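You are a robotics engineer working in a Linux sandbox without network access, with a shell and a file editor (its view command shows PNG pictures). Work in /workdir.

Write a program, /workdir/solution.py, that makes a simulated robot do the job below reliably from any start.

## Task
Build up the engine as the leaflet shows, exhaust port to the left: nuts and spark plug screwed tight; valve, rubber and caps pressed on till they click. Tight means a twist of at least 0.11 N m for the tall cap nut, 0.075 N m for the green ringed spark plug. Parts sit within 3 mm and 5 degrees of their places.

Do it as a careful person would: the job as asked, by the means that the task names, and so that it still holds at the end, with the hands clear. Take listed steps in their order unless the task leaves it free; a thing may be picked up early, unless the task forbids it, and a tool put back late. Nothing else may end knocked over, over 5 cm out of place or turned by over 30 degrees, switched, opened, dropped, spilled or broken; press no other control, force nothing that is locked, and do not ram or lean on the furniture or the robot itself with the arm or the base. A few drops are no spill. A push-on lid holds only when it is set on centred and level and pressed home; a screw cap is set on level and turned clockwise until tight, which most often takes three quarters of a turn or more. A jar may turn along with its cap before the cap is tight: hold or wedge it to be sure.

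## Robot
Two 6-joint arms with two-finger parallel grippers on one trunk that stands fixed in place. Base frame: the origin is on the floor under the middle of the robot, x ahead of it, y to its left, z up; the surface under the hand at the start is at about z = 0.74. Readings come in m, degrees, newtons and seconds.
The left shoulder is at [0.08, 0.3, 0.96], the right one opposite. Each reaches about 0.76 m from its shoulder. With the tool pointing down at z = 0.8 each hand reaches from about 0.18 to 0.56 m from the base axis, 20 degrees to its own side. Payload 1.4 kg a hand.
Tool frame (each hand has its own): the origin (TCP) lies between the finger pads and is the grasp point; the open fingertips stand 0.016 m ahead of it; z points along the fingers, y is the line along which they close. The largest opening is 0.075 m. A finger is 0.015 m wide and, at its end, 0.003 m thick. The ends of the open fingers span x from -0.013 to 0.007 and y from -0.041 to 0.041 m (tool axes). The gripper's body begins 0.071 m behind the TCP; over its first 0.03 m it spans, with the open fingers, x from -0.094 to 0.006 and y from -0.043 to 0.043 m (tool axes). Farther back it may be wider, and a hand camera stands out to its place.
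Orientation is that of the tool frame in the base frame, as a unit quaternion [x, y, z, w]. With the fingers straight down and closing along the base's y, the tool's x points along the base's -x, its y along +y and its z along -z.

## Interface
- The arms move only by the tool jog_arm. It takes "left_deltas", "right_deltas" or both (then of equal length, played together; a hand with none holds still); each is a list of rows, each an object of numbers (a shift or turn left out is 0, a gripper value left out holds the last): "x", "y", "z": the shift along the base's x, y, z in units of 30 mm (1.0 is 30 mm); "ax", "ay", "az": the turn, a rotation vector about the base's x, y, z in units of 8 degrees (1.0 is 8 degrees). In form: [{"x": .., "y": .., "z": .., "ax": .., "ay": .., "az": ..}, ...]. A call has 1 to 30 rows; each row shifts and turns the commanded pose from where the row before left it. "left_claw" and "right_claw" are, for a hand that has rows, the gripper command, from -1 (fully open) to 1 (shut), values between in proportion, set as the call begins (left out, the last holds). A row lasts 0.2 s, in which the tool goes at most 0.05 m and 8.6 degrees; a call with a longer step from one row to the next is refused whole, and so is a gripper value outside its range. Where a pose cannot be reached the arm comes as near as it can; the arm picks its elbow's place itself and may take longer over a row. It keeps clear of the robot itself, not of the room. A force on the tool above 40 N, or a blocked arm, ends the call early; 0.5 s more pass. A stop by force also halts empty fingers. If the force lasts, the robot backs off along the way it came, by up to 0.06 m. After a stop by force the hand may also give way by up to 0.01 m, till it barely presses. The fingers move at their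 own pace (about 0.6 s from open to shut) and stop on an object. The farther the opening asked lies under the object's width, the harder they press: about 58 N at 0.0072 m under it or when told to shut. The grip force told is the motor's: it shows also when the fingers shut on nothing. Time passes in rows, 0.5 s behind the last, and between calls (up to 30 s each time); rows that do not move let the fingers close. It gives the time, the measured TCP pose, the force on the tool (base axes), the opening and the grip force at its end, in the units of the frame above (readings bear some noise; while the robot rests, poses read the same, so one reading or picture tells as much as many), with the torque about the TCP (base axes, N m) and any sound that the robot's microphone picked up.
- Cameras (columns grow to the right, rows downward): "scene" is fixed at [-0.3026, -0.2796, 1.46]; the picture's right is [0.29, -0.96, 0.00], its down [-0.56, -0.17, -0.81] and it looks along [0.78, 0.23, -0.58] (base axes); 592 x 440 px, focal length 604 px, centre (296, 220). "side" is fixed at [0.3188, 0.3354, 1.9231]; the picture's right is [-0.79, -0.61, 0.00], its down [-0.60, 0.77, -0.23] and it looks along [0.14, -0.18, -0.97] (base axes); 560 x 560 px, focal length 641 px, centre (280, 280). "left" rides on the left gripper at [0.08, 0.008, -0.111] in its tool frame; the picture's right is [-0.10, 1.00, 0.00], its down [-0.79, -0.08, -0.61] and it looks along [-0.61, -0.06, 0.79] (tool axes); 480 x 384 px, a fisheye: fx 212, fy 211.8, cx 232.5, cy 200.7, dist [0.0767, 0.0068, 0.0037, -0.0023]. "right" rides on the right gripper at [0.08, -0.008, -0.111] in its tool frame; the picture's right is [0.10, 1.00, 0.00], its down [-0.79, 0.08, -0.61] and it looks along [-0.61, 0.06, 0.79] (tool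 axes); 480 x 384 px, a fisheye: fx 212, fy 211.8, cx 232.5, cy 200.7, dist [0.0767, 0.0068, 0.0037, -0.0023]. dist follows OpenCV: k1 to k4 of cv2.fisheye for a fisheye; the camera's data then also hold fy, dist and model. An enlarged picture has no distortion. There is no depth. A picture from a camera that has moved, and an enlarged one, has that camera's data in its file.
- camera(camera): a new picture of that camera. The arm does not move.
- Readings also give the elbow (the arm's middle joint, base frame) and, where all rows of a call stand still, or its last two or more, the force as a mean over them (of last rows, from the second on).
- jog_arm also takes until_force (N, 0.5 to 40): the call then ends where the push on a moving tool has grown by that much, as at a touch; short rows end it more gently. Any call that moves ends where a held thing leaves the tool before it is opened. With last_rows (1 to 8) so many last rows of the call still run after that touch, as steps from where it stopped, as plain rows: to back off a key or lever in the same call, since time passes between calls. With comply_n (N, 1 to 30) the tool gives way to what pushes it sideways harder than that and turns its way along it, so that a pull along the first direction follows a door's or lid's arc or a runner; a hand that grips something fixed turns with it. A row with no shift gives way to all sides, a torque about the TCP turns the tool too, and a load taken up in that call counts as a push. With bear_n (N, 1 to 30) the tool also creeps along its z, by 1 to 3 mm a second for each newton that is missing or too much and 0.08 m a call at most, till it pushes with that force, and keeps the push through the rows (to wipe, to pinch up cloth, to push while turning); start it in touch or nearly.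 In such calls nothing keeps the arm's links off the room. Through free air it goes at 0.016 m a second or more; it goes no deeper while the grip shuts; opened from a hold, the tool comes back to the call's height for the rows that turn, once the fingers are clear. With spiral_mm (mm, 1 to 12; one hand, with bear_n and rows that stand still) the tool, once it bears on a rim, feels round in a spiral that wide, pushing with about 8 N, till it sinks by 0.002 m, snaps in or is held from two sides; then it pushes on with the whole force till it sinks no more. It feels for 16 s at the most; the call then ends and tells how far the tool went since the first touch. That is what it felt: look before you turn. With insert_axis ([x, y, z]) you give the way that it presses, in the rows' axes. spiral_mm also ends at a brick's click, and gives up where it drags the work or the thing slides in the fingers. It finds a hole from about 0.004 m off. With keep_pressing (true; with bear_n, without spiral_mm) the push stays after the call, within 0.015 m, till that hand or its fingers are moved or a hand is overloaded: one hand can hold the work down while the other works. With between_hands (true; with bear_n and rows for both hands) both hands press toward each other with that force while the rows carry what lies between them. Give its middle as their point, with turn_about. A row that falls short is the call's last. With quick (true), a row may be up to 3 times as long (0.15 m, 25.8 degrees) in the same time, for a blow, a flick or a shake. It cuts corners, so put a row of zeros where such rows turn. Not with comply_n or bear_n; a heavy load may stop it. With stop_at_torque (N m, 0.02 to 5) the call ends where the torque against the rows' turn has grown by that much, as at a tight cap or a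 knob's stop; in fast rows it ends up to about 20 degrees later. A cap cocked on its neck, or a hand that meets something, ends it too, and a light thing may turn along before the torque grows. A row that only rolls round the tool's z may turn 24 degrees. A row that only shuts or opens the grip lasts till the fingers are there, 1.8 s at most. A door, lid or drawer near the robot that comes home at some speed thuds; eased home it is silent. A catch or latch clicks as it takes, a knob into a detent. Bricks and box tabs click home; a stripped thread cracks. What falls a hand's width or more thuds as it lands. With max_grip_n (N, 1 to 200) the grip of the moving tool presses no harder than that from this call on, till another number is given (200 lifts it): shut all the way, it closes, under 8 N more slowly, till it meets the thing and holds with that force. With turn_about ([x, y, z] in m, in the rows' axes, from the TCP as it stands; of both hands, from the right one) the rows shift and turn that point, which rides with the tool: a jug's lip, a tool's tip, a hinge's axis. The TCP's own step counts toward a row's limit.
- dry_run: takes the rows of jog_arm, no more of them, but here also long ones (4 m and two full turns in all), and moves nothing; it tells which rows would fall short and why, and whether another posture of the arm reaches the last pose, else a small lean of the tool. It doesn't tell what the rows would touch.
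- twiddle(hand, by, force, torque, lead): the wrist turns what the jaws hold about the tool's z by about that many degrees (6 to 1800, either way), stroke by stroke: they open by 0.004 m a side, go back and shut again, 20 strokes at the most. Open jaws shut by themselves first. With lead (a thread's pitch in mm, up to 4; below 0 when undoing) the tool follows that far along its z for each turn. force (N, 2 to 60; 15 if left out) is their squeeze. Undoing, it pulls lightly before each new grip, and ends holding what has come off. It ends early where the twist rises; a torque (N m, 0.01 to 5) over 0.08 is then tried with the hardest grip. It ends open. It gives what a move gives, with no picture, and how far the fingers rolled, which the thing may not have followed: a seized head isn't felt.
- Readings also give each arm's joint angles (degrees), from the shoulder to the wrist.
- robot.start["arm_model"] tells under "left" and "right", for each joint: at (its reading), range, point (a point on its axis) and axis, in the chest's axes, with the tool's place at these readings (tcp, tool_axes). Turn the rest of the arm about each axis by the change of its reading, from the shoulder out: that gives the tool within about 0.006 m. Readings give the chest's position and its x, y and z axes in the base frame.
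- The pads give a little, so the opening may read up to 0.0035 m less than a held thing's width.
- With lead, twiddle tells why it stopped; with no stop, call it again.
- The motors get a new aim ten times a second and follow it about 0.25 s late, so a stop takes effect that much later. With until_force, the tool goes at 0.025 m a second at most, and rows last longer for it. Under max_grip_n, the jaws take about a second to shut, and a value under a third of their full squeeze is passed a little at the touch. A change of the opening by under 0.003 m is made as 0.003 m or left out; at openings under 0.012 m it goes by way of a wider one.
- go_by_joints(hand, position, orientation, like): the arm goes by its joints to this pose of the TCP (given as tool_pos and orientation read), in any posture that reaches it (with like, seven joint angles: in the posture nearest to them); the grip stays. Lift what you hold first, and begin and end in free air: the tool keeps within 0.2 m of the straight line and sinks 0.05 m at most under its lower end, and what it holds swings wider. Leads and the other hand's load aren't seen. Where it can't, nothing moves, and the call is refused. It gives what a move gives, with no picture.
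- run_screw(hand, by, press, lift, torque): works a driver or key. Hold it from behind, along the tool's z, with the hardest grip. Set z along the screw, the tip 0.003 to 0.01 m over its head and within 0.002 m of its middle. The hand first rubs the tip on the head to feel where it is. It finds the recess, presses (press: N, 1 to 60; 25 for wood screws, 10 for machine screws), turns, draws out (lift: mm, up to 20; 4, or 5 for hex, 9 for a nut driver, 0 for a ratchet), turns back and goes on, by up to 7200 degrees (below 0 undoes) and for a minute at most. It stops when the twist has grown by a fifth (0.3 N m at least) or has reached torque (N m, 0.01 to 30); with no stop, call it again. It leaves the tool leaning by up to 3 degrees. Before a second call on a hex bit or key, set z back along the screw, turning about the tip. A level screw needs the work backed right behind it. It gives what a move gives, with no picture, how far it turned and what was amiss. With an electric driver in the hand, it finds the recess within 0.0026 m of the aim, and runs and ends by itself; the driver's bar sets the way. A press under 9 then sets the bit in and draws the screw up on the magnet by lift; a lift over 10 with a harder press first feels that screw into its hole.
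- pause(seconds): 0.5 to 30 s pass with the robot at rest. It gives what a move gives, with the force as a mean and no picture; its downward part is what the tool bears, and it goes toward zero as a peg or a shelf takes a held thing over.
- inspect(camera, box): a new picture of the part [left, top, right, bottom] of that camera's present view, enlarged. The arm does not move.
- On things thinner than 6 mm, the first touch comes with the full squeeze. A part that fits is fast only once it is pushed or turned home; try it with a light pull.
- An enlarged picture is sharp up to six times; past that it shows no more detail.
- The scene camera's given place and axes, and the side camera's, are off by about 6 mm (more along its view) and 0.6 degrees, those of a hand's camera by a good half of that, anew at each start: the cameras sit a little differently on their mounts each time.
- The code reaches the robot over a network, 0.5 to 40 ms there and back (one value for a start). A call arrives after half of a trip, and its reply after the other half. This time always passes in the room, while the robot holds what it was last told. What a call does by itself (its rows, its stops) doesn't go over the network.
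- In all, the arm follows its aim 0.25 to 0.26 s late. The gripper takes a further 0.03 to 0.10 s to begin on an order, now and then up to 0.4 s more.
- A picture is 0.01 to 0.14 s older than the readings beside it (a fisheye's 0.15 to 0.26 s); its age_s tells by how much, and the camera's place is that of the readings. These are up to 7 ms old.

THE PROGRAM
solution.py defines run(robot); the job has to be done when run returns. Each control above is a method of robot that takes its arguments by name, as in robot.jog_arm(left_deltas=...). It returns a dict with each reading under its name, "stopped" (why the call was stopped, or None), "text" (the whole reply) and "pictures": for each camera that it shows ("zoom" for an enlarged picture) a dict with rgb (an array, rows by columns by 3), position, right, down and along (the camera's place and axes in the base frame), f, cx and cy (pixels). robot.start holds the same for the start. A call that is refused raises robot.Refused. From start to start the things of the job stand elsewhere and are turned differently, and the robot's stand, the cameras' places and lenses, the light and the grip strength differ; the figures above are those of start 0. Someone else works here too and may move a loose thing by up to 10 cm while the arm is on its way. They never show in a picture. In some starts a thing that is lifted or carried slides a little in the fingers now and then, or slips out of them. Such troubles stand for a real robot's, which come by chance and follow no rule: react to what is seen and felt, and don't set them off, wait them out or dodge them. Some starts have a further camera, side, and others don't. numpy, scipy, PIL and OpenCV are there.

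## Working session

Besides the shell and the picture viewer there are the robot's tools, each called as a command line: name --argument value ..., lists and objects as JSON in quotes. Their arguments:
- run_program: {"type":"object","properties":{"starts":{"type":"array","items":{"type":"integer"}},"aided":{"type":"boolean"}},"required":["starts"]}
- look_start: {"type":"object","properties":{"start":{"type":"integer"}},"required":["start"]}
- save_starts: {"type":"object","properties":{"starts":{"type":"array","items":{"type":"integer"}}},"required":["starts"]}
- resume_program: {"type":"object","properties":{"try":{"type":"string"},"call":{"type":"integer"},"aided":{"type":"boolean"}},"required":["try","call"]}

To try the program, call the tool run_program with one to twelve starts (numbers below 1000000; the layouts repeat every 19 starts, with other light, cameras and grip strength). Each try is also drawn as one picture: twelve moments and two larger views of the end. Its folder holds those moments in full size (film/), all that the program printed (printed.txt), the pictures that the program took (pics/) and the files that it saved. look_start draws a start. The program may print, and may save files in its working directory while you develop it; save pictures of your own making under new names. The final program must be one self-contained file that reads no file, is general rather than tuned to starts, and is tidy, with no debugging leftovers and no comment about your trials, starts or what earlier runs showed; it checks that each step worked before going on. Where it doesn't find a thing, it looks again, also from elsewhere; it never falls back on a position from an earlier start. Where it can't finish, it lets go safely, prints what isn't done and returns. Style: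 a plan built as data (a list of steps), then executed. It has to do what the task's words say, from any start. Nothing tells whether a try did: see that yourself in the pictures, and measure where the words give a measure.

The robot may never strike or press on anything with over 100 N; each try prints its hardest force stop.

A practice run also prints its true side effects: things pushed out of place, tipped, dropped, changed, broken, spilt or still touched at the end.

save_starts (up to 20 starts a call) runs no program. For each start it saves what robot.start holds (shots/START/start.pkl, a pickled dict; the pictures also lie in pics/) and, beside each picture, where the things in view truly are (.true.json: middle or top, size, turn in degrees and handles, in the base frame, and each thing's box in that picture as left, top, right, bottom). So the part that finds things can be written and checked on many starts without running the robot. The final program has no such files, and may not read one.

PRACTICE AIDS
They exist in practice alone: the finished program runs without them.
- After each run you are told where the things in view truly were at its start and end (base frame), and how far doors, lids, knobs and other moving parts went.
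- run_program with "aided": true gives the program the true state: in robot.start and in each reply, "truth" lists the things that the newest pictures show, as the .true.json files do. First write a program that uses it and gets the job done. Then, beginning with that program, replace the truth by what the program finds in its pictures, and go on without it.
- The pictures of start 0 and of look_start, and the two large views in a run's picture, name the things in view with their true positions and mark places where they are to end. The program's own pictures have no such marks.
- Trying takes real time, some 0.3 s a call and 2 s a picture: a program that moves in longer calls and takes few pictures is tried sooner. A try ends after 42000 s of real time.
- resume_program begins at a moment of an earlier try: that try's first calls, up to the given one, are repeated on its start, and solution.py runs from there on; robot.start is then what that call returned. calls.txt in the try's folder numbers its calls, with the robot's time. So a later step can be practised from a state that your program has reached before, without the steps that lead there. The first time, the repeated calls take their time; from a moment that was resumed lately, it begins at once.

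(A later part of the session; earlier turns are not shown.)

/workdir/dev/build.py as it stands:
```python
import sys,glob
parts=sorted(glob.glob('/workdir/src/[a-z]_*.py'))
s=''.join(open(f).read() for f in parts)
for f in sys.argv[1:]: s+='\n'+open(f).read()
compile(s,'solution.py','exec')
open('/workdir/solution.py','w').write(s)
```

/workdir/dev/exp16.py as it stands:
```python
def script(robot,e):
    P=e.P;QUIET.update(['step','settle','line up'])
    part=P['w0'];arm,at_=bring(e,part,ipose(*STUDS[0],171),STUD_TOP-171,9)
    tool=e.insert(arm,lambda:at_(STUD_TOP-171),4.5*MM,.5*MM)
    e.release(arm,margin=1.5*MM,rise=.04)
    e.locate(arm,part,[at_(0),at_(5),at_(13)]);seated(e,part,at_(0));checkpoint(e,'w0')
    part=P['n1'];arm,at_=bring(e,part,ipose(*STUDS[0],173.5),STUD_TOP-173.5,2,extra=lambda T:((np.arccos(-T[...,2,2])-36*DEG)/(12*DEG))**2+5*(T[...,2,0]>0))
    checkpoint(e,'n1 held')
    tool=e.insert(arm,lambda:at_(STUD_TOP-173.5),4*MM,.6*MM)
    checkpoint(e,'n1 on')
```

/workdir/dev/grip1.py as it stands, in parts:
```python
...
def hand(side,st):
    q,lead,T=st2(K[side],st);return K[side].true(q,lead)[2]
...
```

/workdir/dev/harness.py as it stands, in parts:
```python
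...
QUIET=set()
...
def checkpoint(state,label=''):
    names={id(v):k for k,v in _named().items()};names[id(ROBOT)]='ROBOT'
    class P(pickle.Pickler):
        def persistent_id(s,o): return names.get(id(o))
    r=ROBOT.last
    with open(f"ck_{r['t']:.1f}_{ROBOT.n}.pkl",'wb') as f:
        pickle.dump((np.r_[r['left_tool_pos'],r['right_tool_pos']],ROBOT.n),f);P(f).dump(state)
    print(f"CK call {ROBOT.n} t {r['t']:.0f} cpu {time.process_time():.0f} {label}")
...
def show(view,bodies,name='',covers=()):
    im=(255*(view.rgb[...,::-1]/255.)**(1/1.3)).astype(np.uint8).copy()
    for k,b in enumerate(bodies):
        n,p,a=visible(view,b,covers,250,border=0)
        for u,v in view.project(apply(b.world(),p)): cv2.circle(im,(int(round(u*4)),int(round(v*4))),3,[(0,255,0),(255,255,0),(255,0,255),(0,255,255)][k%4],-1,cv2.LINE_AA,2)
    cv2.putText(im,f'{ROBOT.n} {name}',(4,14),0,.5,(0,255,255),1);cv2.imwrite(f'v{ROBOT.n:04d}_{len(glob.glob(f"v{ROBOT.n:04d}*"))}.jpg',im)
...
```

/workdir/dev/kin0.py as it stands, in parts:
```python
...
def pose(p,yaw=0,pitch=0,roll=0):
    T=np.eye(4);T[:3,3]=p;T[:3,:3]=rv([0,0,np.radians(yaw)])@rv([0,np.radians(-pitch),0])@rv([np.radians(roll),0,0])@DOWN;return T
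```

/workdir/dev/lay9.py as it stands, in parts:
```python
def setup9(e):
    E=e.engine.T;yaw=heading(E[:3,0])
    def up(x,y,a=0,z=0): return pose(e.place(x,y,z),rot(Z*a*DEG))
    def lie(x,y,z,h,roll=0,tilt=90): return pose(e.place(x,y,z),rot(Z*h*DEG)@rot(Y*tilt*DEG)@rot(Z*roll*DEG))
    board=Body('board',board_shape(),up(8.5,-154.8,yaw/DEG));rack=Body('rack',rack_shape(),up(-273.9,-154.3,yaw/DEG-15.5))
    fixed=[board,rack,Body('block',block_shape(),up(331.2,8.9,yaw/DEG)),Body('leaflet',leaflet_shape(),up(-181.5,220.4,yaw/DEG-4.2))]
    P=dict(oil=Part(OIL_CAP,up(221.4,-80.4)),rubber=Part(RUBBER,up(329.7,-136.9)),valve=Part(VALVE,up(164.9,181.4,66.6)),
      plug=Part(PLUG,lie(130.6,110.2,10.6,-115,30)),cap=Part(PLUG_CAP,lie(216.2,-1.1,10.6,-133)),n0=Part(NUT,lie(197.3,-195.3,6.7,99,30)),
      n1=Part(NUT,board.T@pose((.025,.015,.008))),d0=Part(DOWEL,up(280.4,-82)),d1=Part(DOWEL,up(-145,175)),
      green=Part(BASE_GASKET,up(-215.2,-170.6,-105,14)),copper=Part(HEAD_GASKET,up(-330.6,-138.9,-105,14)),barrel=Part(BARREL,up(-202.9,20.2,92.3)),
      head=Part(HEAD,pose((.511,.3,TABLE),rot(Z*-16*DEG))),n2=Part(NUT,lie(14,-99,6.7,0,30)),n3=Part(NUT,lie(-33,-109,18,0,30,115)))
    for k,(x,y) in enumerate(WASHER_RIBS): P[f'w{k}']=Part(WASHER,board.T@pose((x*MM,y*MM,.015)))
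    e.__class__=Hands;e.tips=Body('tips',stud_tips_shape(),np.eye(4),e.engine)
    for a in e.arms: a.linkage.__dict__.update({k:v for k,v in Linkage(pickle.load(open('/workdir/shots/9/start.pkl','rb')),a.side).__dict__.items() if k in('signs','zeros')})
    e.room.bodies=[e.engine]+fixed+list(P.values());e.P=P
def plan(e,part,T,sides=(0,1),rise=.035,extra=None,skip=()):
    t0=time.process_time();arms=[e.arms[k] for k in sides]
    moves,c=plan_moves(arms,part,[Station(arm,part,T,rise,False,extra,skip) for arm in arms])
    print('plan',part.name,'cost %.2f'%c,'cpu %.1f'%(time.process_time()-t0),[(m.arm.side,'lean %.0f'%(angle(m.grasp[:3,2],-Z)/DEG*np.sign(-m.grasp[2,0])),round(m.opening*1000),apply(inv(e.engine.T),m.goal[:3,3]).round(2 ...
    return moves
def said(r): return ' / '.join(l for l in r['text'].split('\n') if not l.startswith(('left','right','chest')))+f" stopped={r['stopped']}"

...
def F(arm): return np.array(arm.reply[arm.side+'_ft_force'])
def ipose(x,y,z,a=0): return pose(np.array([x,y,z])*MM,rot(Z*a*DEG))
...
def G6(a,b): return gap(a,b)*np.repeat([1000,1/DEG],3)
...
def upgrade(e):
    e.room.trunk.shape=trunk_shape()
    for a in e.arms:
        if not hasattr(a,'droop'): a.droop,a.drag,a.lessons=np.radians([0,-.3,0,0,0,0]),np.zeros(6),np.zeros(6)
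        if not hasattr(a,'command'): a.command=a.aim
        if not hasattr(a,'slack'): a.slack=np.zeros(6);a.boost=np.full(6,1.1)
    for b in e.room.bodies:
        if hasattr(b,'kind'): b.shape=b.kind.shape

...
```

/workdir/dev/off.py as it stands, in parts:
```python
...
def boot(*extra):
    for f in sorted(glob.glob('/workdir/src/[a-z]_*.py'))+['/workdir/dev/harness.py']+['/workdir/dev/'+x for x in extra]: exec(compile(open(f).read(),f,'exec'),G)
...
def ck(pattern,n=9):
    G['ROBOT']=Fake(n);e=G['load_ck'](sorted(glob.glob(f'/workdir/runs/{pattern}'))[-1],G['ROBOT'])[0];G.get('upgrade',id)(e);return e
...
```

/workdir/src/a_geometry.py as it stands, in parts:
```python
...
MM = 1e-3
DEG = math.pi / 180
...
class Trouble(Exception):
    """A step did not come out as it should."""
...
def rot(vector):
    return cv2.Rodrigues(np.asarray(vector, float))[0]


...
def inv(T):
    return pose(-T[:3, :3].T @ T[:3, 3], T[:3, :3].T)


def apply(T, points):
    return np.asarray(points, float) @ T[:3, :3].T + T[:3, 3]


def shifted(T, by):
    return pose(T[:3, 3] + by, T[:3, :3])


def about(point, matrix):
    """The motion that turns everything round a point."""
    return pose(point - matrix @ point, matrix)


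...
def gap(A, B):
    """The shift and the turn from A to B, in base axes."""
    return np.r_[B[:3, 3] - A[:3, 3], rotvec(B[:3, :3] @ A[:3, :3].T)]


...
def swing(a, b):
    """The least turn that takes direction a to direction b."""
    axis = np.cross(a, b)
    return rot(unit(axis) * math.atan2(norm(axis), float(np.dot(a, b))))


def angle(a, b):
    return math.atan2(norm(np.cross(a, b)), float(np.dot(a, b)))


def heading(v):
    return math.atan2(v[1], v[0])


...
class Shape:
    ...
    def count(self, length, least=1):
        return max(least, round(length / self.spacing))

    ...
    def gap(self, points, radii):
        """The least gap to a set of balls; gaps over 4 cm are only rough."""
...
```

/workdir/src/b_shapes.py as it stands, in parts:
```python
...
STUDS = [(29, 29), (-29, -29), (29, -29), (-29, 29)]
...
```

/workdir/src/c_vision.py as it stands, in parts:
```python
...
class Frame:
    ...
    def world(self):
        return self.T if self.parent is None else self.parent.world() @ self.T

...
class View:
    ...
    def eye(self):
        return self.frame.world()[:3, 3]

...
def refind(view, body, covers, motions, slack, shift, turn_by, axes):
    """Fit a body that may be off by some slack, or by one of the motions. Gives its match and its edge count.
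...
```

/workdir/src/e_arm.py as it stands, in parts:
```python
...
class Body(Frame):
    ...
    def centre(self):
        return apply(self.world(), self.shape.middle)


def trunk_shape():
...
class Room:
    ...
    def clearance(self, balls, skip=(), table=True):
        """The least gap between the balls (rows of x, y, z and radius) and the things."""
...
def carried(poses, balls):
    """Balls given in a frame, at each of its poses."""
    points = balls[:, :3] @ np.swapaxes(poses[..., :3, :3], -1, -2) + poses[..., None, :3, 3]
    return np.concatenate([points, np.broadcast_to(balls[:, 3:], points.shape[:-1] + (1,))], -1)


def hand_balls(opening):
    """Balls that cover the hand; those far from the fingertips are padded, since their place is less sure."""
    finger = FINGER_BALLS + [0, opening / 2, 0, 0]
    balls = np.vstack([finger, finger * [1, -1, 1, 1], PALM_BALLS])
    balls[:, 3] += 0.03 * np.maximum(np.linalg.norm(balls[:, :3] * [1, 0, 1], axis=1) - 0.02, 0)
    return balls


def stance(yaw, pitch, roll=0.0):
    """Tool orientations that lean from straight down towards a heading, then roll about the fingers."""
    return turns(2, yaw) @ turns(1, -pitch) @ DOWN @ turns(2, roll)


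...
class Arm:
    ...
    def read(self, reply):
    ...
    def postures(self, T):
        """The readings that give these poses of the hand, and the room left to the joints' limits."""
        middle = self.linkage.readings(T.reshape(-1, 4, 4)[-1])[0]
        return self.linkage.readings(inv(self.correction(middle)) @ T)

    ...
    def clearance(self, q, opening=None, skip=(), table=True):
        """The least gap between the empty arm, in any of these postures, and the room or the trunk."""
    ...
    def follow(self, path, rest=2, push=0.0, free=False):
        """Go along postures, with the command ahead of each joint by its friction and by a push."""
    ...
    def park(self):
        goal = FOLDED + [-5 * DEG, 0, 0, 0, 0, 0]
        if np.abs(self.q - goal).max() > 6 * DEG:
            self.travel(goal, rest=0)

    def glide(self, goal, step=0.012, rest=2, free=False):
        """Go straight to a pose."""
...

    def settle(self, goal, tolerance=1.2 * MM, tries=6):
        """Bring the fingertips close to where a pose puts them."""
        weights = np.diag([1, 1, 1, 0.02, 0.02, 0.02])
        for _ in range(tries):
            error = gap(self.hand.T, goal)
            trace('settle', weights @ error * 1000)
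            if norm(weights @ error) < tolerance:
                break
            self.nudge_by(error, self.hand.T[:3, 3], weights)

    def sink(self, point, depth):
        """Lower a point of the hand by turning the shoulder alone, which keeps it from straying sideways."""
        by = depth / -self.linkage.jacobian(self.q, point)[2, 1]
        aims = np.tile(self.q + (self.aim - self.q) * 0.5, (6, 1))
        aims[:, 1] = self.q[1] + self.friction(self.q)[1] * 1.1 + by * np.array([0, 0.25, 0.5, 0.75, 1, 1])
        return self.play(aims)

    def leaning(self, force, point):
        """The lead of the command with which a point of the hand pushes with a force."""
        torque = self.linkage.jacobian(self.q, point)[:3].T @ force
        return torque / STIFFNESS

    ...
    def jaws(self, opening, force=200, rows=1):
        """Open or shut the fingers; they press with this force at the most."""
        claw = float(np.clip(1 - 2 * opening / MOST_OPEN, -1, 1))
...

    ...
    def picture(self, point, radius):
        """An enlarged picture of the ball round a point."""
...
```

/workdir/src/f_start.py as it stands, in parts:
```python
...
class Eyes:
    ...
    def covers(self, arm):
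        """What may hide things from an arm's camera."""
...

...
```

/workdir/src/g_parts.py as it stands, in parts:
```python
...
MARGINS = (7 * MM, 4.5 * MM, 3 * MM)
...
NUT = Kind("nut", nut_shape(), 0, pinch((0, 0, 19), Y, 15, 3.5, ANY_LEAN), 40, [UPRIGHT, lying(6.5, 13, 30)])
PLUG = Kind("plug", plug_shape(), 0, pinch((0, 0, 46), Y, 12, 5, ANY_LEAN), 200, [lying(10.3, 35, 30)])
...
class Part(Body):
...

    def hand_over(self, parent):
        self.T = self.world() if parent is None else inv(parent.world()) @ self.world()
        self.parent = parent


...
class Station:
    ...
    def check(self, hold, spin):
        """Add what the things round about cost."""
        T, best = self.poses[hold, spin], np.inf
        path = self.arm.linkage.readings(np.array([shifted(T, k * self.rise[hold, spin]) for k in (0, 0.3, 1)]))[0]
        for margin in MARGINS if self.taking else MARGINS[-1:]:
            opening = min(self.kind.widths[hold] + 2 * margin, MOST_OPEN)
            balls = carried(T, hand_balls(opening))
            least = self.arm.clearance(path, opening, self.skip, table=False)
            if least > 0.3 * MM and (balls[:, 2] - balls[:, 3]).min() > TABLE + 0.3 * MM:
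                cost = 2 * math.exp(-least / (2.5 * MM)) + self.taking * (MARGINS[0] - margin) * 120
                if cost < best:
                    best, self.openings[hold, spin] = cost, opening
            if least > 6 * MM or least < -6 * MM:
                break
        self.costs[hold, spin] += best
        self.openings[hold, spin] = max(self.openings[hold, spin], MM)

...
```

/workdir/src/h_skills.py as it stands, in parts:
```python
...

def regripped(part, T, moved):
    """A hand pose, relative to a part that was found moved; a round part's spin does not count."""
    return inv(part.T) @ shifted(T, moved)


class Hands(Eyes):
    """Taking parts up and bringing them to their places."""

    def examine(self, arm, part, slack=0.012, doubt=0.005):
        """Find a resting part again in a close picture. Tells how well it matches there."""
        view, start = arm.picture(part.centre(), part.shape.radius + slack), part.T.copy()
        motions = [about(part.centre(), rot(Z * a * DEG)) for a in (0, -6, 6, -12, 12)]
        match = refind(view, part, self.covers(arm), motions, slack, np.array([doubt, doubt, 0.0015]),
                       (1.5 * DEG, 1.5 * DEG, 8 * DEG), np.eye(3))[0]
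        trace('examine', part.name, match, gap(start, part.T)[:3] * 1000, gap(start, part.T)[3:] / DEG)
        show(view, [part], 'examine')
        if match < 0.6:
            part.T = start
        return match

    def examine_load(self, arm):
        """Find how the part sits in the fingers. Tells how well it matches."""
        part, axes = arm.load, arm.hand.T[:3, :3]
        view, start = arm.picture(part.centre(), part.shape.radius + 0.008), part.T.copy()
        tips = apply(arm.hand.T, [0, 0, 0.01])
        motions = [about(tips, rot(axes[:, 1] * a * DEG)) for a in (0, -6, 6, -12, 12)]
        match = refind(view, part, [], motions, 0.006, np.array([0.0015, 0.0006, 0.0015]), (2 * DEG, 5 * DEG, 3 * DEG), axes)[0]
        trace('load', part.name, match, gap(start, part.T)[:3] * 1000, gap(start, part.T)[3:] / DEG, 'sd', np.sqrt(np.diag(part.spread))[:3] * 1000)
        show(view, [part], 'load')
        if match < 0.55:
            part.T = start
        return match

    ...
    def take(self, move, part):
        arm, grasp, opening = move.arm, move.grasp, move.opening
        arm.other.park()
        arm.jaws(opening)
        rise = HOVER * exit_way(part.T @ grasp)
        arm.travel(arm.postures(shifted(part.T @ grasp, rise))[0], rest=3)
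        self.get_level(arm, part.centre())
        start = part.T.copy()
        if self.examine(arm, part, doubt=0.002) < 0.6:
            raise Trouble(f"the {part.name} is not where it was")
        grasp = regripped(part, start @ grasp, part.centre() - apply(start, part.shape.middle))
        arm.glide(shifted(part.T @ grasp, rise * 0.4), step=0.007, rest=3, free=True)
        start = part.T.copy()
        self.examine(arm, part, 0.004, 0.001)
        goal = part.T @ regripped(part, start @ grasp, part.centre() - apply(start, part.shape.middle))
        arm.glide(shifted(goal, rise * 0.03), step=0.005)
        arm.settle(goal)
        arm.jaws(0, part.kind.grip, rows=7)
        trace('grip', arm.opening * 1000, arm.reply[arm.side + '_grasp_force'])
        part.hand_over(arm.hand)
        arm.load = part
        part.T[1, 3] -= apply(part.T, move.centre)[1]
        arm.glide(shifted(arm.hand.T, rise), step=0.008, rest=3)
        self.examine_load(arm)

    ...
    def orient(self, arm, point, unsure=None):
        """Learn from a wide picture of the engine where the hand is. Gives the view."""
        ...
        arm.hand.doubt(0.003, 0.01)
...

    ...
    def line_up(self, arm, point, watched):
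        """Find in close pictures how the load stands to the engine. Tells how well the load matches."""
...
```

```bash
cd /workdir; cat > dev/sub.py <<'EOF'
def sub(path,a,b,n=1):
    path='/workdir/'+path;s=open(path).read();assert s.count(a)>=1,(path,a);open(path,'w').write(s.replace(a,b) if n==0 else s.replace(a,b,n))
def cut(path,a,b,new):
    path='/workdir/'+path;s=open(path).read();i=s.index(a);j=s.index(b,i+1) if b else len(s);open(path,'w').write(s[:i]+new+s[j:])
EOF
cd dev; python3 - <<'EOF'
from sub import *
cut('src/h_skills.py','def regripped(','class Hands','')
sub('src/h_skills.py','''        start = part.T.copy()
        if self.examine(arm, part, doubt=0.002) < 0.6:
            raise Trouble(f"the {part.name} is not where it was")
        grasp = regripped(part, start @ grasp, part.centre() - apply(start, part.shape.middle))
        arm.glide(shifted(part.T @ grasp, rise * 0.4), step=0.007, rest=3, free=True)
        start = part.T.copy()
        self.examine(arm, part, 0.004, 0.001)
        goal = part.T @ regripped(part, start @ grasp, part.centre() - apply(start, part.shape.middle))
''','''        if self.examine(arm, part, doubt=0.002) < 0.6:
            raise Trouble(f"the {part.name} is not where it was")
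        arm.glide(shifted(part.like(start) @ grasp, rise * 0.4), step=0.007, rest=3, free=True)
        self.examine(arm, part, 0.004, 0.001)
        goal = part.like(start) @ grasp
''')
sub('src/h_skills.py','arm, grasp, opening = move.arm, move.grasp, move.opening','arm, grasp, opening, start = move.arm, move.grasp, move.opening, part.T')
sub('src/h_skills.py','''        part.T[1, 3] -= apply(part.T, move.centre)[1]''','''        part.T[1, 3] -= apply(inv(arm.hand.T) @ part.like(start), move.centre)[1]''')
sub('src/h_skills.py','for a in (0, -6, 6, -12, 12)]\n        match = refind(view, part, self.covers(arm), motions,','for a in (0, -6, 6, -12, 12)]\n        match = refind(view, part, self.covers(arm), part.spun(motions),')
sub('src/h_skills.py','refind(view, part, [], motions,','refind(view, part, [], part.spun(motions),')
sub('src/g_parts.py','''    def hand_over(''','''    def like(self, T):
        """Its pose, but spun like another pose if it is round."""
        own = self.world()
        return own if self.kind.order else pose(own[:3, 3], swing(T[:3, 2], own[:3, 2]) @ T[:3, :3])

    def spun(self, motions):
        """These motions, and for a six-sided part also those that spin it."""
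        T = self.world()
        spins = (0, 15, 30, 45) if self.kind in (NUT, PLUG) else (0,)
        return [motion @ about(T[:3, 3], rot(T[:3, 2] * a * DEG)) for motion in motions for a in spins]

    def hand_over(''')
sub('src/g_parts.py','''        for margin in MARGINS if self.taking else MARGINS[-1:]:''','''        shut = self.arm.room.clearance(carried(T, hand_balls(self.kind.widths[hold])), self.skip, table=False)
        for margin in MARGINS if self.taking else MARGINS[-1:]:''')
sub('src/g_parts.py','least = self.arm.clearance(path, opening, self.skip, table=False)\n','least = min(shut, self.arm.clearance(path, opening, self.skip, table=False))\n')
sub('src/e_arm.py','''    def settle(self, goal, tolerance=1.2 * MM, tries=6):''','''    def settle(self, goal, tolerance=1.2 * MM, tries=4):''')
sub('dev/lay9.py','e.room.bodies=[e.engine]+fixed+list(P.values());e.P=P','e.room.bodies=[e.engine]+fixed+list(P.values());e.P=P;e.fixtures=fixed')
sub('dev/lay9.py','    e.room.trunk.shape=trunk_shape()\n','    e.room.trunk.shape=trunk_shape();e.fixtures=[b for b in e.room.bodies if b.name in("board","rack","block")]\n')
EOF
cat > t20.py <<'EOF'
from off import *
boot('lay9.py')
e=ck('039_start9/ck_*450*')
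P=e.P
for k in range(4):
  for st in STUDS:
    plan(e,P[f'w{k}'],e.engine.T@ipose(*st,171+9),rise=.025)
EOF
python3 t20.py | cut -c1-200
```

```text
plan washer cost inf cpu 0.6 []
plan washer cost 3.09 cpu 1.0 [('right', 'lean 18', 30, [-0.03, -0.03, 0.18], 1.0)]
plan washer cost 2.85 cpu 1.1 [('right', 'lean 12', 30, [0.03, -0.03, 0.18], 1.0)]
plan washer cost inf cpu 0.5 []
plan washer cost inf cpu 0.6 []
plan washer cost 3.09 cpu 1.0 [('right', 'lean 18', 30, [-0.03, -0.03, 0.18], 1.0)]
plan washer cost 2.84 cpu 1.1 [('right', 'lean 12', 30, [0.03, -0.03, 0.18], 1.0)]
plan washer cost inf cpu 0.5 []
plan washer cost inf cpu 0.5 []
plan washer cost 3.10 cpu 1.0 [('right', 'lean 18', 30, [-0.03, -0.03, 0.18], 1.0)]
plan washer cost 2.84 cpu 1.0 [('right', 'lean 12', 30, [0.03, -0.03, 0.18], 1.0)]
plan washer cost inf cpu 0.5 []
plan washer cost inf cpu 0.5 []
plan washer cost 3.12 cpu 0.9 [('right', 'lean 18', 30, [-0.03, -0.03, 0.18], 1.0)]
plan washer cost 2.87 cpu 1.0 [('right', 'lean 12', 30, [0.03, -0.03, 0.18], 1.0)]
plan washer cost inf cpu 0.5 []
```

```bash
cd /workdir/dev; sed -i 's/STUDS\[0\]/STUDS[2]/g' exp16.py; python3 build.py harness.py lay9.py exp16.py
```

```text
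(no output)
```

resume_program --try "039_start9" --call 450

```text
start 9: the program ran to its end; ended at 620 s after 125 calls; force stops 0; side effects: engine nut is still touched; picture: runs/041_start9/film.png
truly, at the start (base frame, m): base gasket middle [0.32, 0.125, 0.755], turned -105.0 degrees; copper head gasket middle [0.351, 0.241, 0.755], turned -105.0 degrees; finned barrel middle [0.511, 0.103, 0.777], turned 93.0 degrees; cylinder head middle [0.511, 0.3, 0.756], turned -16.0 degrees; hollow dowel middle [0.662, 0.052, 0.748], turned -68.0 degrees; hollow dowel middle [0.408, -0.37, 0.748], turned -119.0 degrees; thick washer middle [0.308, -0.025, 0.756], turned -90.0 degrees; thick washer middle [0.308, -0.075, 0.756], turned -90.0 degrees; thick washer middle [0.308, -0.125, 0.756], turned -90.0 degrees; thick washer middle [0.308, -0.175, 0.756], turned -90.0 degrees; tall cap nut middle [0.392, -0.057, 0.752], turned 65.0 degrees; tall cap nut middle [0.405, -0.104, 0.747], turned -170.0 degrees; tall cap nut middle [0.35, -0.125, 0.761], turned -90.0 degrees; tall cap nut middle [0.293, -0.274, 0.747], turned -171.0 degrees; green ringed spark plug middle [0.586, -0.253, 0.75], turned -114.0 degrees; plug cap middle [0.474, -0.322, 0.75], turned -133.0 degrees
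truly, at the end (base frame, m): finned barrel middle [0.49, -0.08, 0.86], turned -90.0 degrees; cylinder head middle [0.49, -0.09, 0.915], turned -89.0 degrees; thick washer middle [0.462, -0.119, 0.912], turned -24.0 degrees; thick washer middle [0.308, -0.076, 0.756], turned -90.0 degrees; thick washer middle [0.308, -0.125, 0.756], turned -90.0 degrees; thick washer middle [0.308, -0.175, 0.756], turned -90.0 degrees; tall cap nut middle [0.392, -0.057, 0.752], turned 65.0 degrees; tall cap nut middle [0.405, -0.104, 0.747], turned -170.0 degrees; tall cap nut middle [0.461, -0.119, 0.932], turned -142.0 degrees; tall cap nut middle [0.293, -0.274, 0.747], turned -171.0 degrees; green ringed spark plug middle [0.586, -0.253, 0.75], turned -114.0 degrees; plug cap middle [0.474, -0.322, 0.75], turned -133.0 degrees; reed valve middle [0.671, -0.254, 0.762], turned 67.0 degrees; inlet rubber middle [0.353, -0.419, 0.755], turned -105.0 degrees; oil filler cap middle [0.478, -0.23, 0.83], turned -17.0 degrees; parts board middle [0.335, -0.1, 0.747], turned -90.0 degrees
off [-0.66  0.52] height 5.25 [ 1.98 -0.81 -7.67]
lowered [ 0.59 -0.3  -4.92 -0.18  0.56  7.96]
CK call 575 t 620 cpu 12 n1 on
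```

```bash
cd /workdir/runs/041_start9; cut -c1-200 log.txt | head -70; grep -v "stopped=None" replies.txt | cut -c1-250 | head
```

```text
resumed /workdir/runs/039_start9/ck_511.0_450.pkl 511.6 [ 0.3 -1.1 -3.1  0.1  0.  -0.1]
examine washer 0.98 [-0.57  0.68  0.45] [ 0.17  0.01 11.99]
plan washer cost 2.89 cpu 1.1 [('right', 'lean 12', 30, [0.03, -0.03, 0.18], 1.0)]
level [[  0.95   0.93]
 [350.   235.  ]] [-0.19 -0.95 -0.69] [-0.18 -0.    0.  ]
examine washer 0.99 [ 0.6  -2.24 -0.09] [-0.08  0.12  6.01]
examine washer 0.98 [-0.03  0.37 -0.02] [ 0.1  -0.02 -6.01]
grip 14.50 38.90
load washer 0.98 [-0.33  0.02  0.01] [-0.23 -0.13  0.08] sd [0.09 0.91 0.87]
watched False
load washer 0.94 [ 0.11 -0.   -0.13] [-0.05  0.41  0.03] sd [0.09 0.92 0.87]
off [0.99 1.63] height 4.65 [ 0.01 -0.31  0.65]
off [-0.45  1.53] height 2.88 [ 0.02  0.27 -1.83]
off [-0.46  1.26] height 3.01 [ 0.06  0.25 -1.84]
off [-0.43  1.27] height 3.15 [-0.02  0.33 -1.89]
off [-0.38  1.18] height 3.29 [ 0.04  0.34 -1.96]
off [-0.28  0.94] height 3.23 [ 0.04  0.32 -1.93]
off [-0.07  0.9 ] height 3.51 [ 0.24  0.3  -1.99]
off [-0.07  0.63] height 3.49 [ 0.08  0.36 -2.19]
lowered [-0.37 -0.57 -4.13  0.07  0.36  2.28]
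locate washer [0.92 0.56 0.3 ] [ 0.97  0.32  0.16 -0.5  -0.07  0.02]
CK call 489 t 556 cpu 4 w0
examine nut 0.93 [ 0.39 -3.21  0.09] [ 0.07  0.06 59.69]
plan nut cost 0.61 cpu 0.2 [('right', 'lean 36', 29, [0.03, -0.03, 0.18], 1.0)]
level [[  0.96   0.91]
 [350.   264.  ]] [-0.62 -1.29 -1.01] [-0.12  0.15 -0.04]
examine nut 0.95 [-0.8   1.46  0.14] [-0.06 -0.06  0.36]
examine nut 0.87 [ 0.46 -0.4   0.54] [ 0.09  0.08 -0.2 ]
grip 12.50 38.80
load nut 0.96 [-0.25  0.27 -0.11] [-27.06  -0.74 -35.94] sd [0.83 0.06 0.35]
CK call 505 t 580 cpu 5 n1 held
watched True
load nut 0.79 [ 6.94 -0.3   4.57] [ 0.79 10.03 -0.99] sd [0.91 0.06 0.26]
off [4.96 0.46] height 2.43 [-1.05 -2.86 -1.16]
off [-4.55 -3.38] height 8.05 [-0.25  0.56 -1.07]
off [0.92 3.33] height 1.32 [ 4.14  6.76 -0.96]
off [-1.6  -0.59] height 7.14 [ 0.84  5.33 -2.9 ]
off [-0.64  0.37] height 10.16 [-0.07  4.42 -4.73]
off [ 0.31 -0.9 ] height 8.80 [ 0.25  4.19 -5.24]
off [-0.52  0.93] height 5.26 [ 0.49  3.64 -5.03]
off [-0.33  0.33] height 5.29 [ 0.44  3.69 -5.05]
lowered [ 0.27 -0.39 -1.08 -0.91 -2.98  5.  ]
load nut 0.94 [ 0.11  0.06 -0.17] [-0.39  0.07 -0.38] sd [0.88 0.06 0.39]
off [3.35 1.72] height 4.65 [ 0.18  0.02 -5.01]
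off [-1.62 -0.58] height 4.91 [ 0.54  0.16 -5.42]
off [-0.64  0.35] height 5.08 [ 1.6  -0.44 -7.01]
off [-0.55  0.75] height 5.10 [ 1.74 -0.54 -7.3 ]
off [-0.56  0.71] height 5.08 [ 1.77 -0.59 -7.35]
off [-0.6   0.64] height 5.13 [ 1.76 -0.59 -7.27]
off [-0.66  0.58] height 5.12 [ 1.81 -0.59 -7.37]
off [-0.62  0.86] height 5.22 [ 1.96 -0.7  -7.71]
off [-0.59  0.73] height 5.22 [ 1.98 -0.75 -7.66]
off [-0.67  0.65] height 5.21 [ 2.02 -0.75 -7.76]
off [-0.66  0.52] height 5.25 [ 1.98 -0.81 -7.67]
lowered [ 0.59 -0.3  -4.92 -0.18  0.56  7.96]
CK call 575 t 620 cpu 12 n1 on
```

```bash
cd /workdir/dev; cat > exp17.py <<'EOF'
def script(robot,e):
    P=e.P;QUIET.update(['step','settle','line up','examine','locate'])
    part=P['n1'];arm=e.arms[1];arm.other.park();seat=e.engine.T@ipose(*STUDS[2],173.5);c=seat[:3,3]
    arm.sink(part.world()[:3,3],4*MM);e.line_up(arm,c,False);print('sunk',G6(seat,part.world()),F(arm))
    G=part.T.copy();N=part.world();N=pose((*c[:2],N[2,3]),swing(N[:3,2],Z)@N[:3,:3]);H=N@inv(G);h=N[2,3]
    A=np.arange(-180,181,5);q,room=arm.postures(np.array([about(c,rot(Z*a*DEG))@H for a in A]));ok=A[room>5*DEG];print('range',ok.min(),ok.max(),len(ok))
    mid=(ok.min()+ok.max())/2;hi,lo=mid+60,mid-60
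    def path(a,b,dz): return arm.postures(np.array([shifted(about(c,rot(Z*x*DEG))@H,dz*Z) for x in np.linspace(a,b,int(abs(a-b)/7)+2)[1:]]))[0]
    def tell(tag): print(tag,'open %.1f'%(arm.opening*1000),'f %.0f'%arm.reply['right_grasp_force'],'err',(gap(H,arm.hand.T)*np.repeat([1000,1/DEG],3))[2:],'xy',(apply(arm.hand.T,apply(inv(H),[*c[:2],h+.019]))-c)[:2]*1000,'Tz %.2f'%arm.reply['right_ft_torque'][2],'heard' in arm.reply['text'] and said(arm.reply),arm.reply['stopped'])
    arm.jaws(0,20,rows=2)
    arm.follow(path(0,lo,0),rest=1,push=arm.leaning(-2*Z,c));tell('first')
    for k in range(9):
        part.hand_over(None);arm.load=None
        arm.jaws(.026,rows=2)
        dz=N[2,3]-h
        arm.follow(path(lo,hi,dz),rest=2);tell(' back')
        part.T=pose((*c[:2],N[2,3]),swing(part.T[:3,2],Z)@part.T[:3,:3]);e.orient(arm,c,part)
        v=arm.picture(part.centre(),.025);m=refind(v,part,e.covers(arm),part.spun([np.eye(4)]),.003,np.array([.0005,.0005,.002]),(.02,.02,.2),np.eye(3));show(v,[part]);N=part.T.copy()
        print(k,'nut',m,G6(seat,part.T)[:3],'tilt %.1f'%(angle(part.T[:3,2],Z)/DEG),'phase %.0f'%(heading(part.T[:3,0])/DEG%60))
        arm.jaws(0,20,rows=5);tell(' shut');part.hand_over(arm.hand);arm.load=part
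        arm.follow(path(hi,lo,dz),rest=1,push=arm.leaning(-2*Z,c));tell(' turn')
    checkpoint(e,'9 strokes')
EOF
python3 build.py harness.py lay9.py exp17.py
```

```text
(no output)
```

resume_program --try "041_start9" --call 575

```text
start 9: the program ran to its end; ended at 748 s after 59 calls; force stops 0; side effects: engine nut is still touched; picture: runs/042_start9/film.png
truly, at the start (base frame, m): base gasket middle [0.32, 0.125, 0.755], turned -105.0 degrees; copper head gasket middle [0.351, 0.241, 0.755], turned -105.0 degrees; finned barrel middle [0.511, 0.103, 0.777], turned 93.0 degrees; cylinder head middle [0.511, 0.3, 0.756], turned -16.0 degrees; hollow dowel middle [0.662, 0.052, 0.748], turned -68.0 degrees; hollow dowel middle [0.408, -0.37, 0.748], turned -119.0 degrees; thick washer middle [0.308, -0.025, 0.756], turned -90.0 degrees; thick washer middle [0.308, -0.075, 0.756], turned -90.0 degrees; thick washer middle [0.308, -0.125, 0.756], turned -90.0 degrees; thick washer middle [0.308, -0.175, 0.756], turned -90.0 degrees; tall cap nut middle [0.392, -0.057, 0.752], turned 65.0 degrees; tall cap nut middle [0.405, -0.104, 0.747], turned -170.0 degrees; tall cap nut middle [0.35, -0.125, 0.761], turned -90.0 degrees; tall cap nut middle [0.293, -0.274, 0.747], turned -171.0 degrees; green ringed spark plug middle [0.586, -0.253, 0.75], turned -114.0 degrees; plug cap middle [0.474, -0.322, 0.75], turned -133.0 degrees
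truly, at the end (base frame, m): finned barrel middle [0.49, -0.08, 0.86], turned -90.0 degrees; cylinder head middle [0.49, -0.09, 0.915], turned -89.0 degrees; thick washer middle [0.462, -0.119, 0.912], turned -24.0 degrees; thick washer middle [0.308, -0.076, 0.756], turned -90.0 degrees; thick washer middle [0.308, -0.125, 0.756], turned -90.0 degrees; thick washer middle [0.308, -0.175, 0.756], turned -90.0 degrees; tall cap nut middle [0.392, -0.057, 0.752], turned 65.0 degrees; tall cap nut middle [0.405, -0.104, 0.747], turned -170.0 degrees; tall cap nut middle [0.461, -0.119, 0.929], turned -152.0 degrees; tall cap nut middle [0.293, -0.274, 0.747], turned -171.0 degrees; green ringed spark plug middle [0.586, -0.253, 0.75], turned -114.0 degrees; plug cap middle [0.474, -0.322, 0.75], turned -133.0 degrees; reed valve middle [0.671, -0.254, 0.762], turned 67.0 degrees; inlet rubber middle [0.353, -0.419, 0.755], turned -105.0 degrees; oil filler cap middle [0.478, -0.23, 0.83], turned -17.0 degrees; parts board middle [0.335, -0.1, 0.747], turned -90.0 degrees
 shut open 12.0 f 19 err [ -1.    -0.35  -0.09 110.15] xy [1.15 0.95] Tz -0.02 False None
 turn open 12.0 f 20 err [-1.38 -0.45 -0.61 -9.83] xy [ 1.63 -2.06] Tz 0.10 False None
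CK call 634 t 748 cpu 2 9 strokes
```

```bash
cd /workdir/runs/042_start9; cut -c1-200 log.txt | head -70
```

```text
resumed /workdir/runs/041_start9/ck_620.0_575.pkl 620.1 [ 0.1 -0.2 -0.1  0.2 -0.8 -3. ]
sunk [ 0.32  0.07  5.98 -0.59  1.93 67.65] [-3.1 -2.2  0.3]
range -30 130 33
first open 12.7 f 23 err [-4.62  0.39  0.73 -9.9 ] xy [-1.41  0.13] Tz 0.07 False None
 back open 25.7 f 0 err [  0.67  -0.06  -0.14 109.95] xy [-1.01  1.47] Tz -0.09 False None
0 nut (0.7998254873398746, 232) [ 0.43 -0.14  5.62] tilt 0.2 phase 26
 shut open 12.0 f 19 err [  1.09   0.47  -0.48 109.99] xy [ 0.55 -0.44] Tz -0.04 False None
 turn open 12.0 f 20 err [ 0.39 -0.43 -0.04 -9.53] xy [ 0.41 -1.06] Tz 0.07 False None
 back open 26.0 f 0 err [  0.46   0.19   0.24 110.04] xy [-1.68  1.62] Tz -0.06 False None
1 nut (0.8674034512809498, 229) [ 1.02 -0.13  5.28] tilt 0.3 phase 27
 shut open 12.0 f 17 err [  0.52  -0.65  -0.3  110.43] xy [1.27 1.1 ] Tz -0.04 False None
 turn open 12.0 f 17 err [-0.11 -0.72 -0.36 -9.94] xy [ 1.41 -1.79] Tz 0.11 False None
 back open 26.0 f 0 err [  0.17  -0.02   0.2  110.07] xy [-0.97  1.6 ] Tz -0.07 False None
2 nut (0.8768960983598078, 228) [ 0.63 -0.17  4.96] tilt 0.3 phase 27
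 shut open 12.0 f 19 err [  0.97  -0.39  -0.52 110.36] xy [1.12 1.11] Tz -0.05 False None
 turn open 12.0 f 20 err [ 0.14 -0.33 -0.25 -9.59] xy [ 1.34 -1.84] Tz 0.10 False None
 back open 26.0 f 0 err [  0.54  -0.17  -0.1  110.02] xy [-0.79  0.86] Tz -0.08 False None
3 nut (0.8592044714855782, 226) [ 1.04 -0.13  4.68] tilt 0.3 phase 27
 shut open 12.0 f 17 err [  0.89  -0.56  -0.17 110.25] xy [1.4  1.01] Tz -0.01 False None
 turn open 12.0 f 18 err [  0.16  -0.44  -0.61 -10.07] xy [ 1.15 -1.66] Tz 0.09 False None
 back open 26.0 f 0 err [ -0.84   0.18   0.27 110.1 ] xy [-0.55  1.5 ] Tz -0.09 False None
4 nut (0.8505223802352314, 223) [ 0.47 -0.18  4.32] tilt 0.3 phase 27
 shut open 12.0 f 17 err [ -0.34  -0.03  -0.18 110.36] xy [0.5  0.97] Tz -0.03 False None
 turn open 12.0 f 18 err [-0.84 -0.63 -0.36 -9.79] xy [ 1.52 -1.78] Tz 0.11 False None
 back open 26.0 f 0 err [ -0.32   0.05  -0.25 110.01] xy [-0.3   1.32] Tz -0.08 False None
5 nut (0.8751410332531279, 220) [ 0.64 -0.25  4.14] tilt 0.6 phase 27
 shut open 12.0 f 18 err [  0.38   0.28  -0.48 110.14] xy [ 0.77 -0.12] Tz -0.12 False None
 turn open 12.0 f 18 err [-0.68 -0.6  -0.64 -9.62] xy [ 1.52 -1.79] Tz 0.11 False None
 back open 26.0 f 0 err [ -1.32   0.04   0.21 109.82] xy [-0.85  0.59] Tz -0.13 False None
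6 nut (0.8535595821764822, 218) [ 0.7  -0.17  3.55] tilt 0.2 phase 27
 shut open 12.0 f 18 err [ -1.73  -0.6    0.05 110.14] xy [1.01 1.65] Tz -0.06 False None
 turn open 12.0 f 19 err [-1.74 -0.6  -0.22 -9.64] xy [ 2.06 -2.15] Tz 0.10 False None
 back open 26.0 f 0 err [ -1.36   0.17   0.29 110.01] xy [-1.02  0.48] Tz -0.08 False None
7 nut (0.8370634250217948, 216) [ 0.76 -0.1   3.22] tilt 0.1 phase 27
 shut open 12.0 f 19 err [ -0.69  -0.4   -0.05 110.4 ] xy [0.84 1.13] Tz 0.00 False None
 turn open 12.0 f 19 err [-1.41 -0.48 -0.3  -9.35] xy [ 0.98 -1.69] Tz 0.12 False None
 back open 26.0 f 0 err [ -1.11  -0.08  -0.   110.14] xy [-1.26  1.18] Tz -0.06 False None
8 nut (0.8593287229055084, 211) [ 0.99 -0.16  2.54] tilt 0.2 phase 27
 shut open 12.0 f 19 err [ -1.    -0.35  -0.09 110.15] xy [1.15 0.95] Tz -0.02 False None
 turn open 12.0 f 20 err [-1.38 -0.45 -0.61 -9.83] xy [ 1.63 -2.06] Tz 0.10 False None
CK call 634 t 748 cpu 2 9 strokes
```

```bash
cd /workdir/dev; cat > exp18.py <<'EOF'
def script(robot,e):
    P=e.P;QUIET.update(['step','settle','line up','examine','locate'])
    part=P['n1'];arm=e.arms[1];seat=e.engine.T@ipose(*STUDS[2],173.5);c=seat[:3,3]
    N=pose((*c[:2],c[2]+.0022));R=stance(heading(arm.hand.T[:3,2]),36*DEG);H=pose(N[:3,3]+.019*Z-R@np.array([-.001,0,.0125]),R);h=N[2,3]
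    hi,lo=120,0
    def path(a,b,dz): return arm.postures(np.array([shifted(about(c,rot(Z*x*DEG))@H,dz*Z) for x in np.linspace(a,b,int(abs(a-b)/7)+2)[1:]]))[0]
    def tell(tag): print(tag,'open %.1f'%(arm.opening*1000),'f %.0f'%arm.reply['right_grasp_force'],'err',(gap(H,arm.hand.T)*np.repeat([1000,1/DEG],3))[2:],'Tz %.2f'%arm.reply['right_ft_torque'][2],'heard' in arm.reply['text'] and said(arm.reply),arm.reply['stopped'])
    for k in range(10):
        part.hand_over(None);arm.load=None
        arm.jaws(.026,rows=2)
        dz=N[2,3]-h
        arm.follow(path(lo,hi,dz),rest=2)
        part.T=pose((*c[:2],N[2,3]),swing(part.T[:3,2],Z)@part.T[:3,:3]);e.orient(arm,c,part)
        v=arm.picture(part.centre(),.025);m=refind(v,part,e.covers(arm),part.spun([np.eye(4)]),.003,np.array([.0005,.0005,.002]),(.02,.02,.2),np.eye(3));show(v,[part]);N=part.T.copy()
        print(k,'nut',m,G6(seat,part.T)[:3],'tilt %.1f'%(angle(part.T[:3,2],Z)/DEG),'phase %.0f'%(heading(part.T[:3,0])/DEG%60))
        if k==4: checkpoint(e,'nearly')
        arm.jaws(0,20,rows=5);part.hand_over(arm.hand);arm.load=part
        if k<4: arm.follow(path(hi,lo,dz),rest=1,push=arm.leaning(-2*Z,c));continue
        tell(' shut')
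        for a in (120,90,60,30):
            arm.follow(path(a,a-30,dz),rest=1,push=arm.leaning(-2*Z,c));tell(' turn')
    part.hand_over(None);arm.load=None;arm.jaws(.026,rows=2);arm.glide(shifted(arm.hand.T,.04*Z))
    checkpoint(e,'tight')
EOF
python3 build.py harness.py lay9.py exp18.py
```

```text
(no output)
```

resume_program --try "042_start9" --call 634

```text
start 9: the program ran to its end; ended at 899 s after 80 calls; force stops 0; side effects: none; picture: runs/043_start9/film.png
truly, at the start (base frame, m): base gasket middle [0.32, 0.125, 0.755], turned -105.0 degrees; copper head gasket middle [0.351, 0.241, 0.755], turned -105.0 degrees; finned barrel middle [0.511, 0.103, 0.777], turned 93.0 degrees; cylinder head middle [0.511, 0.3, 0.756], turned -16.0 degrees; hollow dowel middle [0.662, 0.052, 0.748], turned -68.0 degrees; hollow dowel middle [0.408, -0.37, 0.748], turned -119.0 degrees; thick washer middle [0.308, -0.025, 0.756], turned -90.0 degrees; thick washer middle [0.308, -0.075, 0.756], turned -90.0 degrees; thick washer middle [0.308, -0.125, 0.756], turned -90.0 degrees; thick washer middle [0.308, -0.175, 0.756], turned -90.0 degrees; tall cap nut middle [0.392, -0.057, 0.752], turned 65.0 degrees; tall cap nut middle [0.405, -0.104, 0.747], turned -170.0 degrees; tall cap nut middle [0.35, -0.125, 0.761], turned -90.0 degrees; tall cap nut middle [0.293, -0.274, 0.747], turned -171.0 degrees; green ringed spark plug middle [0.586, -0.253, 0.75], turned -114.0 degrees; plug cap middle [0.474, -0.322, 0.75], turned -133.0 degrees
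truly, at the end (base frame, m): finned barrel middle [0.49, -0.08, 0.86], turned -90.0 degrees; cylinder head middle [0.49, -0.09, 0.915], turned -89.0 degrees; thick washer middle [0.462, -0.119, 0.912], turned -25.0 degrees; thick washer middle [0.308, -0.076, 0.756], turned -90.0 degrees; thick washer middle [0.308, -0.125, 0.756], turned -90.0 degrees; thick washer middle [0.308, -0.175, 0.756], turned -90.0 degrees; tall cap nut middle [0.392, -0.057, 0.752], turned 65.0 degrees; tall cap nut middle [0.405, -0.104, 0.747], turned -170.0 degrees; tall cap nut middle [0.461, -0.119, 0.926], turned -162.0 degrees; tall cap nut middle [0.293, -0.274, 0.747], turned -171.0 degrees; green ringed spark plug middle [0.586, -0.253, 0.75], turned -114.0 degrees; plug cap middle [0.474, -0.322, 0.75], turned -133.0 degrees; reed valve middle [0.671, -0.254, 0.762], turned 67.0 degrees; inlet rubber middle [0.353, -0.419, 0.755], turned -105.0 degrees; oil filler cap middle [0.478, -0.23, 0.83], turned -17.0 degrees; parts board middle [0.335, -0.1, 0.747], turned -90.0 degrees
 turn open 13.5 f 24 err [ 0.44 -0.04  0.54 31.33] Tz 0.29 False None
 turn open 13.0 f 17 err [0.34 0.4  0.58 0.37] Tz 0.07 False None
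CK call 714 t 898 cpu 3 tight
```

```bash
cd /workdir/runs/043_start9; cut -c1-200 log.txt | head -70
```

```text
resumed /workdir/runs/042_start9/ck_748.2_634.pkl 748.2 [ 0.2 -0.3 -0.2  0.3 -0.3  0. ]
0 nut (0.8552971495773747, 209) [ 0.83 -0.12  2.49] tilt 0.3 phase 27
1 nut (0.8479504771491193, 207) [ 0.23 -0.12  2.18] tilt 0.1 phase 26
2 nut (0.8267771609813104, 207) [ 0.44 -0.17  1.99] tilt 0.1 phase 26
3 nut (0.8371461702378181, 202) [ 0.87 -0.16  1.62] tilt 0.1 phase 26
4 nut (0.8689653907885658, 201) [ 0.1  -0.12  0.78] tilt 0.1 phase 26
CK call 662 t 807 cpu 1 nearly
 shut open 12.5 f 16 err [  1.7    0.27   0.09 120.22] Tz -0.05 False None
 turn open 12.5 f 16 err [ 1.66  0.6  -0.36 90.68] Tz 0.10 False None
 turn open 12.5 f 17 err [ 1.93  0.13  0.03 60.54] Tz 0.13 False None
 turn open 12.5 f 17 err [ 1.84  0.26  0.23 30.59] Tz 0.12 False None
 turn open 12.5 f 17 err [1.72 0.06 0.3  0.45] Tz 0.09 False None
5 nut (0.8347607312536579, 198) [ 0.74 -0.17  0.92] tilt 0.2 phase 26
 shut open 12.5 f 16 err [  1.73   0.22   0.24 120.16] Tz -0.08 False None
 turn open 12.5 f 17 err [ 1.34  0.23 -0.07 90.69] Tz 0.14 False None
 turn open 12.5 f 17 err [ 1.58  0.02 -0.26 60.51] Tz 0.16 False None
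 turn open 12.5 f 16 err [ 1.39  0.2   0.03 30.63] Tz 0.12 False None
 turn open 12.5 f 17 err [1.47 0.08 0.12 0.56] Tz 0.11 False None
6 nut (0.7733734946841366, 198) [-0.02 -0.11  0.58] tilt 0.1 phase 25
 shut open 12.5 f 18 err [  1.95   0.29  -0.14 120.42] Tz -0.09 False None
 turn open 12.5 f 18 err [ 1.63  0.18 -0.29 90.66] Tz 0.12 False None
 turn open 12.5 f 18 err [ 1.59  0.14 -0.21 60.63] Tz 0.13 False None
 turn open 12.5 f 18 err [ 1.33  0.26  0.1  30.63] Tz 0.15 False None
 turn open 12.5 f 18 err [1.49 0.08 0.17 0.46] Tz 0.10 False None
7 nut (0.85830790909115, 191) [ 1.   -0.22  0.04] tilt 0.1 phase 25
 shut open 12.5 f 18 err [  1.02   0.18  -0.04 120.12] Tz -0.08 False None
 turn open 12.5 f 17 err [ 0.99  0.53 -0.57 90.61] Tz 0.13 False None
 turn open 12.5 f 18 err [ 0.6   0.12 -0.22 60.66] Tz 0.13 False None
 turn open 12.5 f 17 err [ 0.81  0.27 -0.08 30.52] Tz 0.10 False None
 turn open 12.5 f 18 err [ 0.8  -0.01  0.01  0.35] Tz 0.10 False None
8 nut (0.7783964935132871, 194) [ 0.84 -0.28  0.25] tilt 0.4 phase 25
 shut open 12.5 f 18 err [  2.1    0.34  -0.01 119.99] Tz -0.06 False None
 turn open 12.5 f 17 err [ 1.21  0.63 -0.33 90.65] Tz 0.10 False None
 turn open 12.5 f 17 err [ 1.32  0.21  0.08 60.56] Tz 0.12 False None
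 turn open 12.5 f 17 err [ 1.24  0.03  0.24 30.85] Tz 0.13 False None
 turn open 12.5 f 18 err [ 1.24 -0.34  0.4   1.06] Tz 0.24 False None
9 nut (0.8557547613635709, 191) [ 0.43 -0.24 -0.27] tilt 0.4 phase 28
 shut open 12.5 f 17 err [  0.61   0.4    0.42 119.9 ] Tz -0.05 False None
 turn open 14.0 f 23 err [-0.08  0.05 -0.22 91.38] Tz 0.29 False None
 turn open 12.5 f 19 err [-0.01  0.82  0.63 59.92] Tz 0.08 False None
 turn open 13.5 f 24 err [ 0.44 -0.04  0.54 31.33] Tz 0.29 False None
 turn open 13.0 f 17 err [0.34 0.4  0.58 0.37] Tz 0.07 False None
CK call 714 t 898 cpu 3 tight
```

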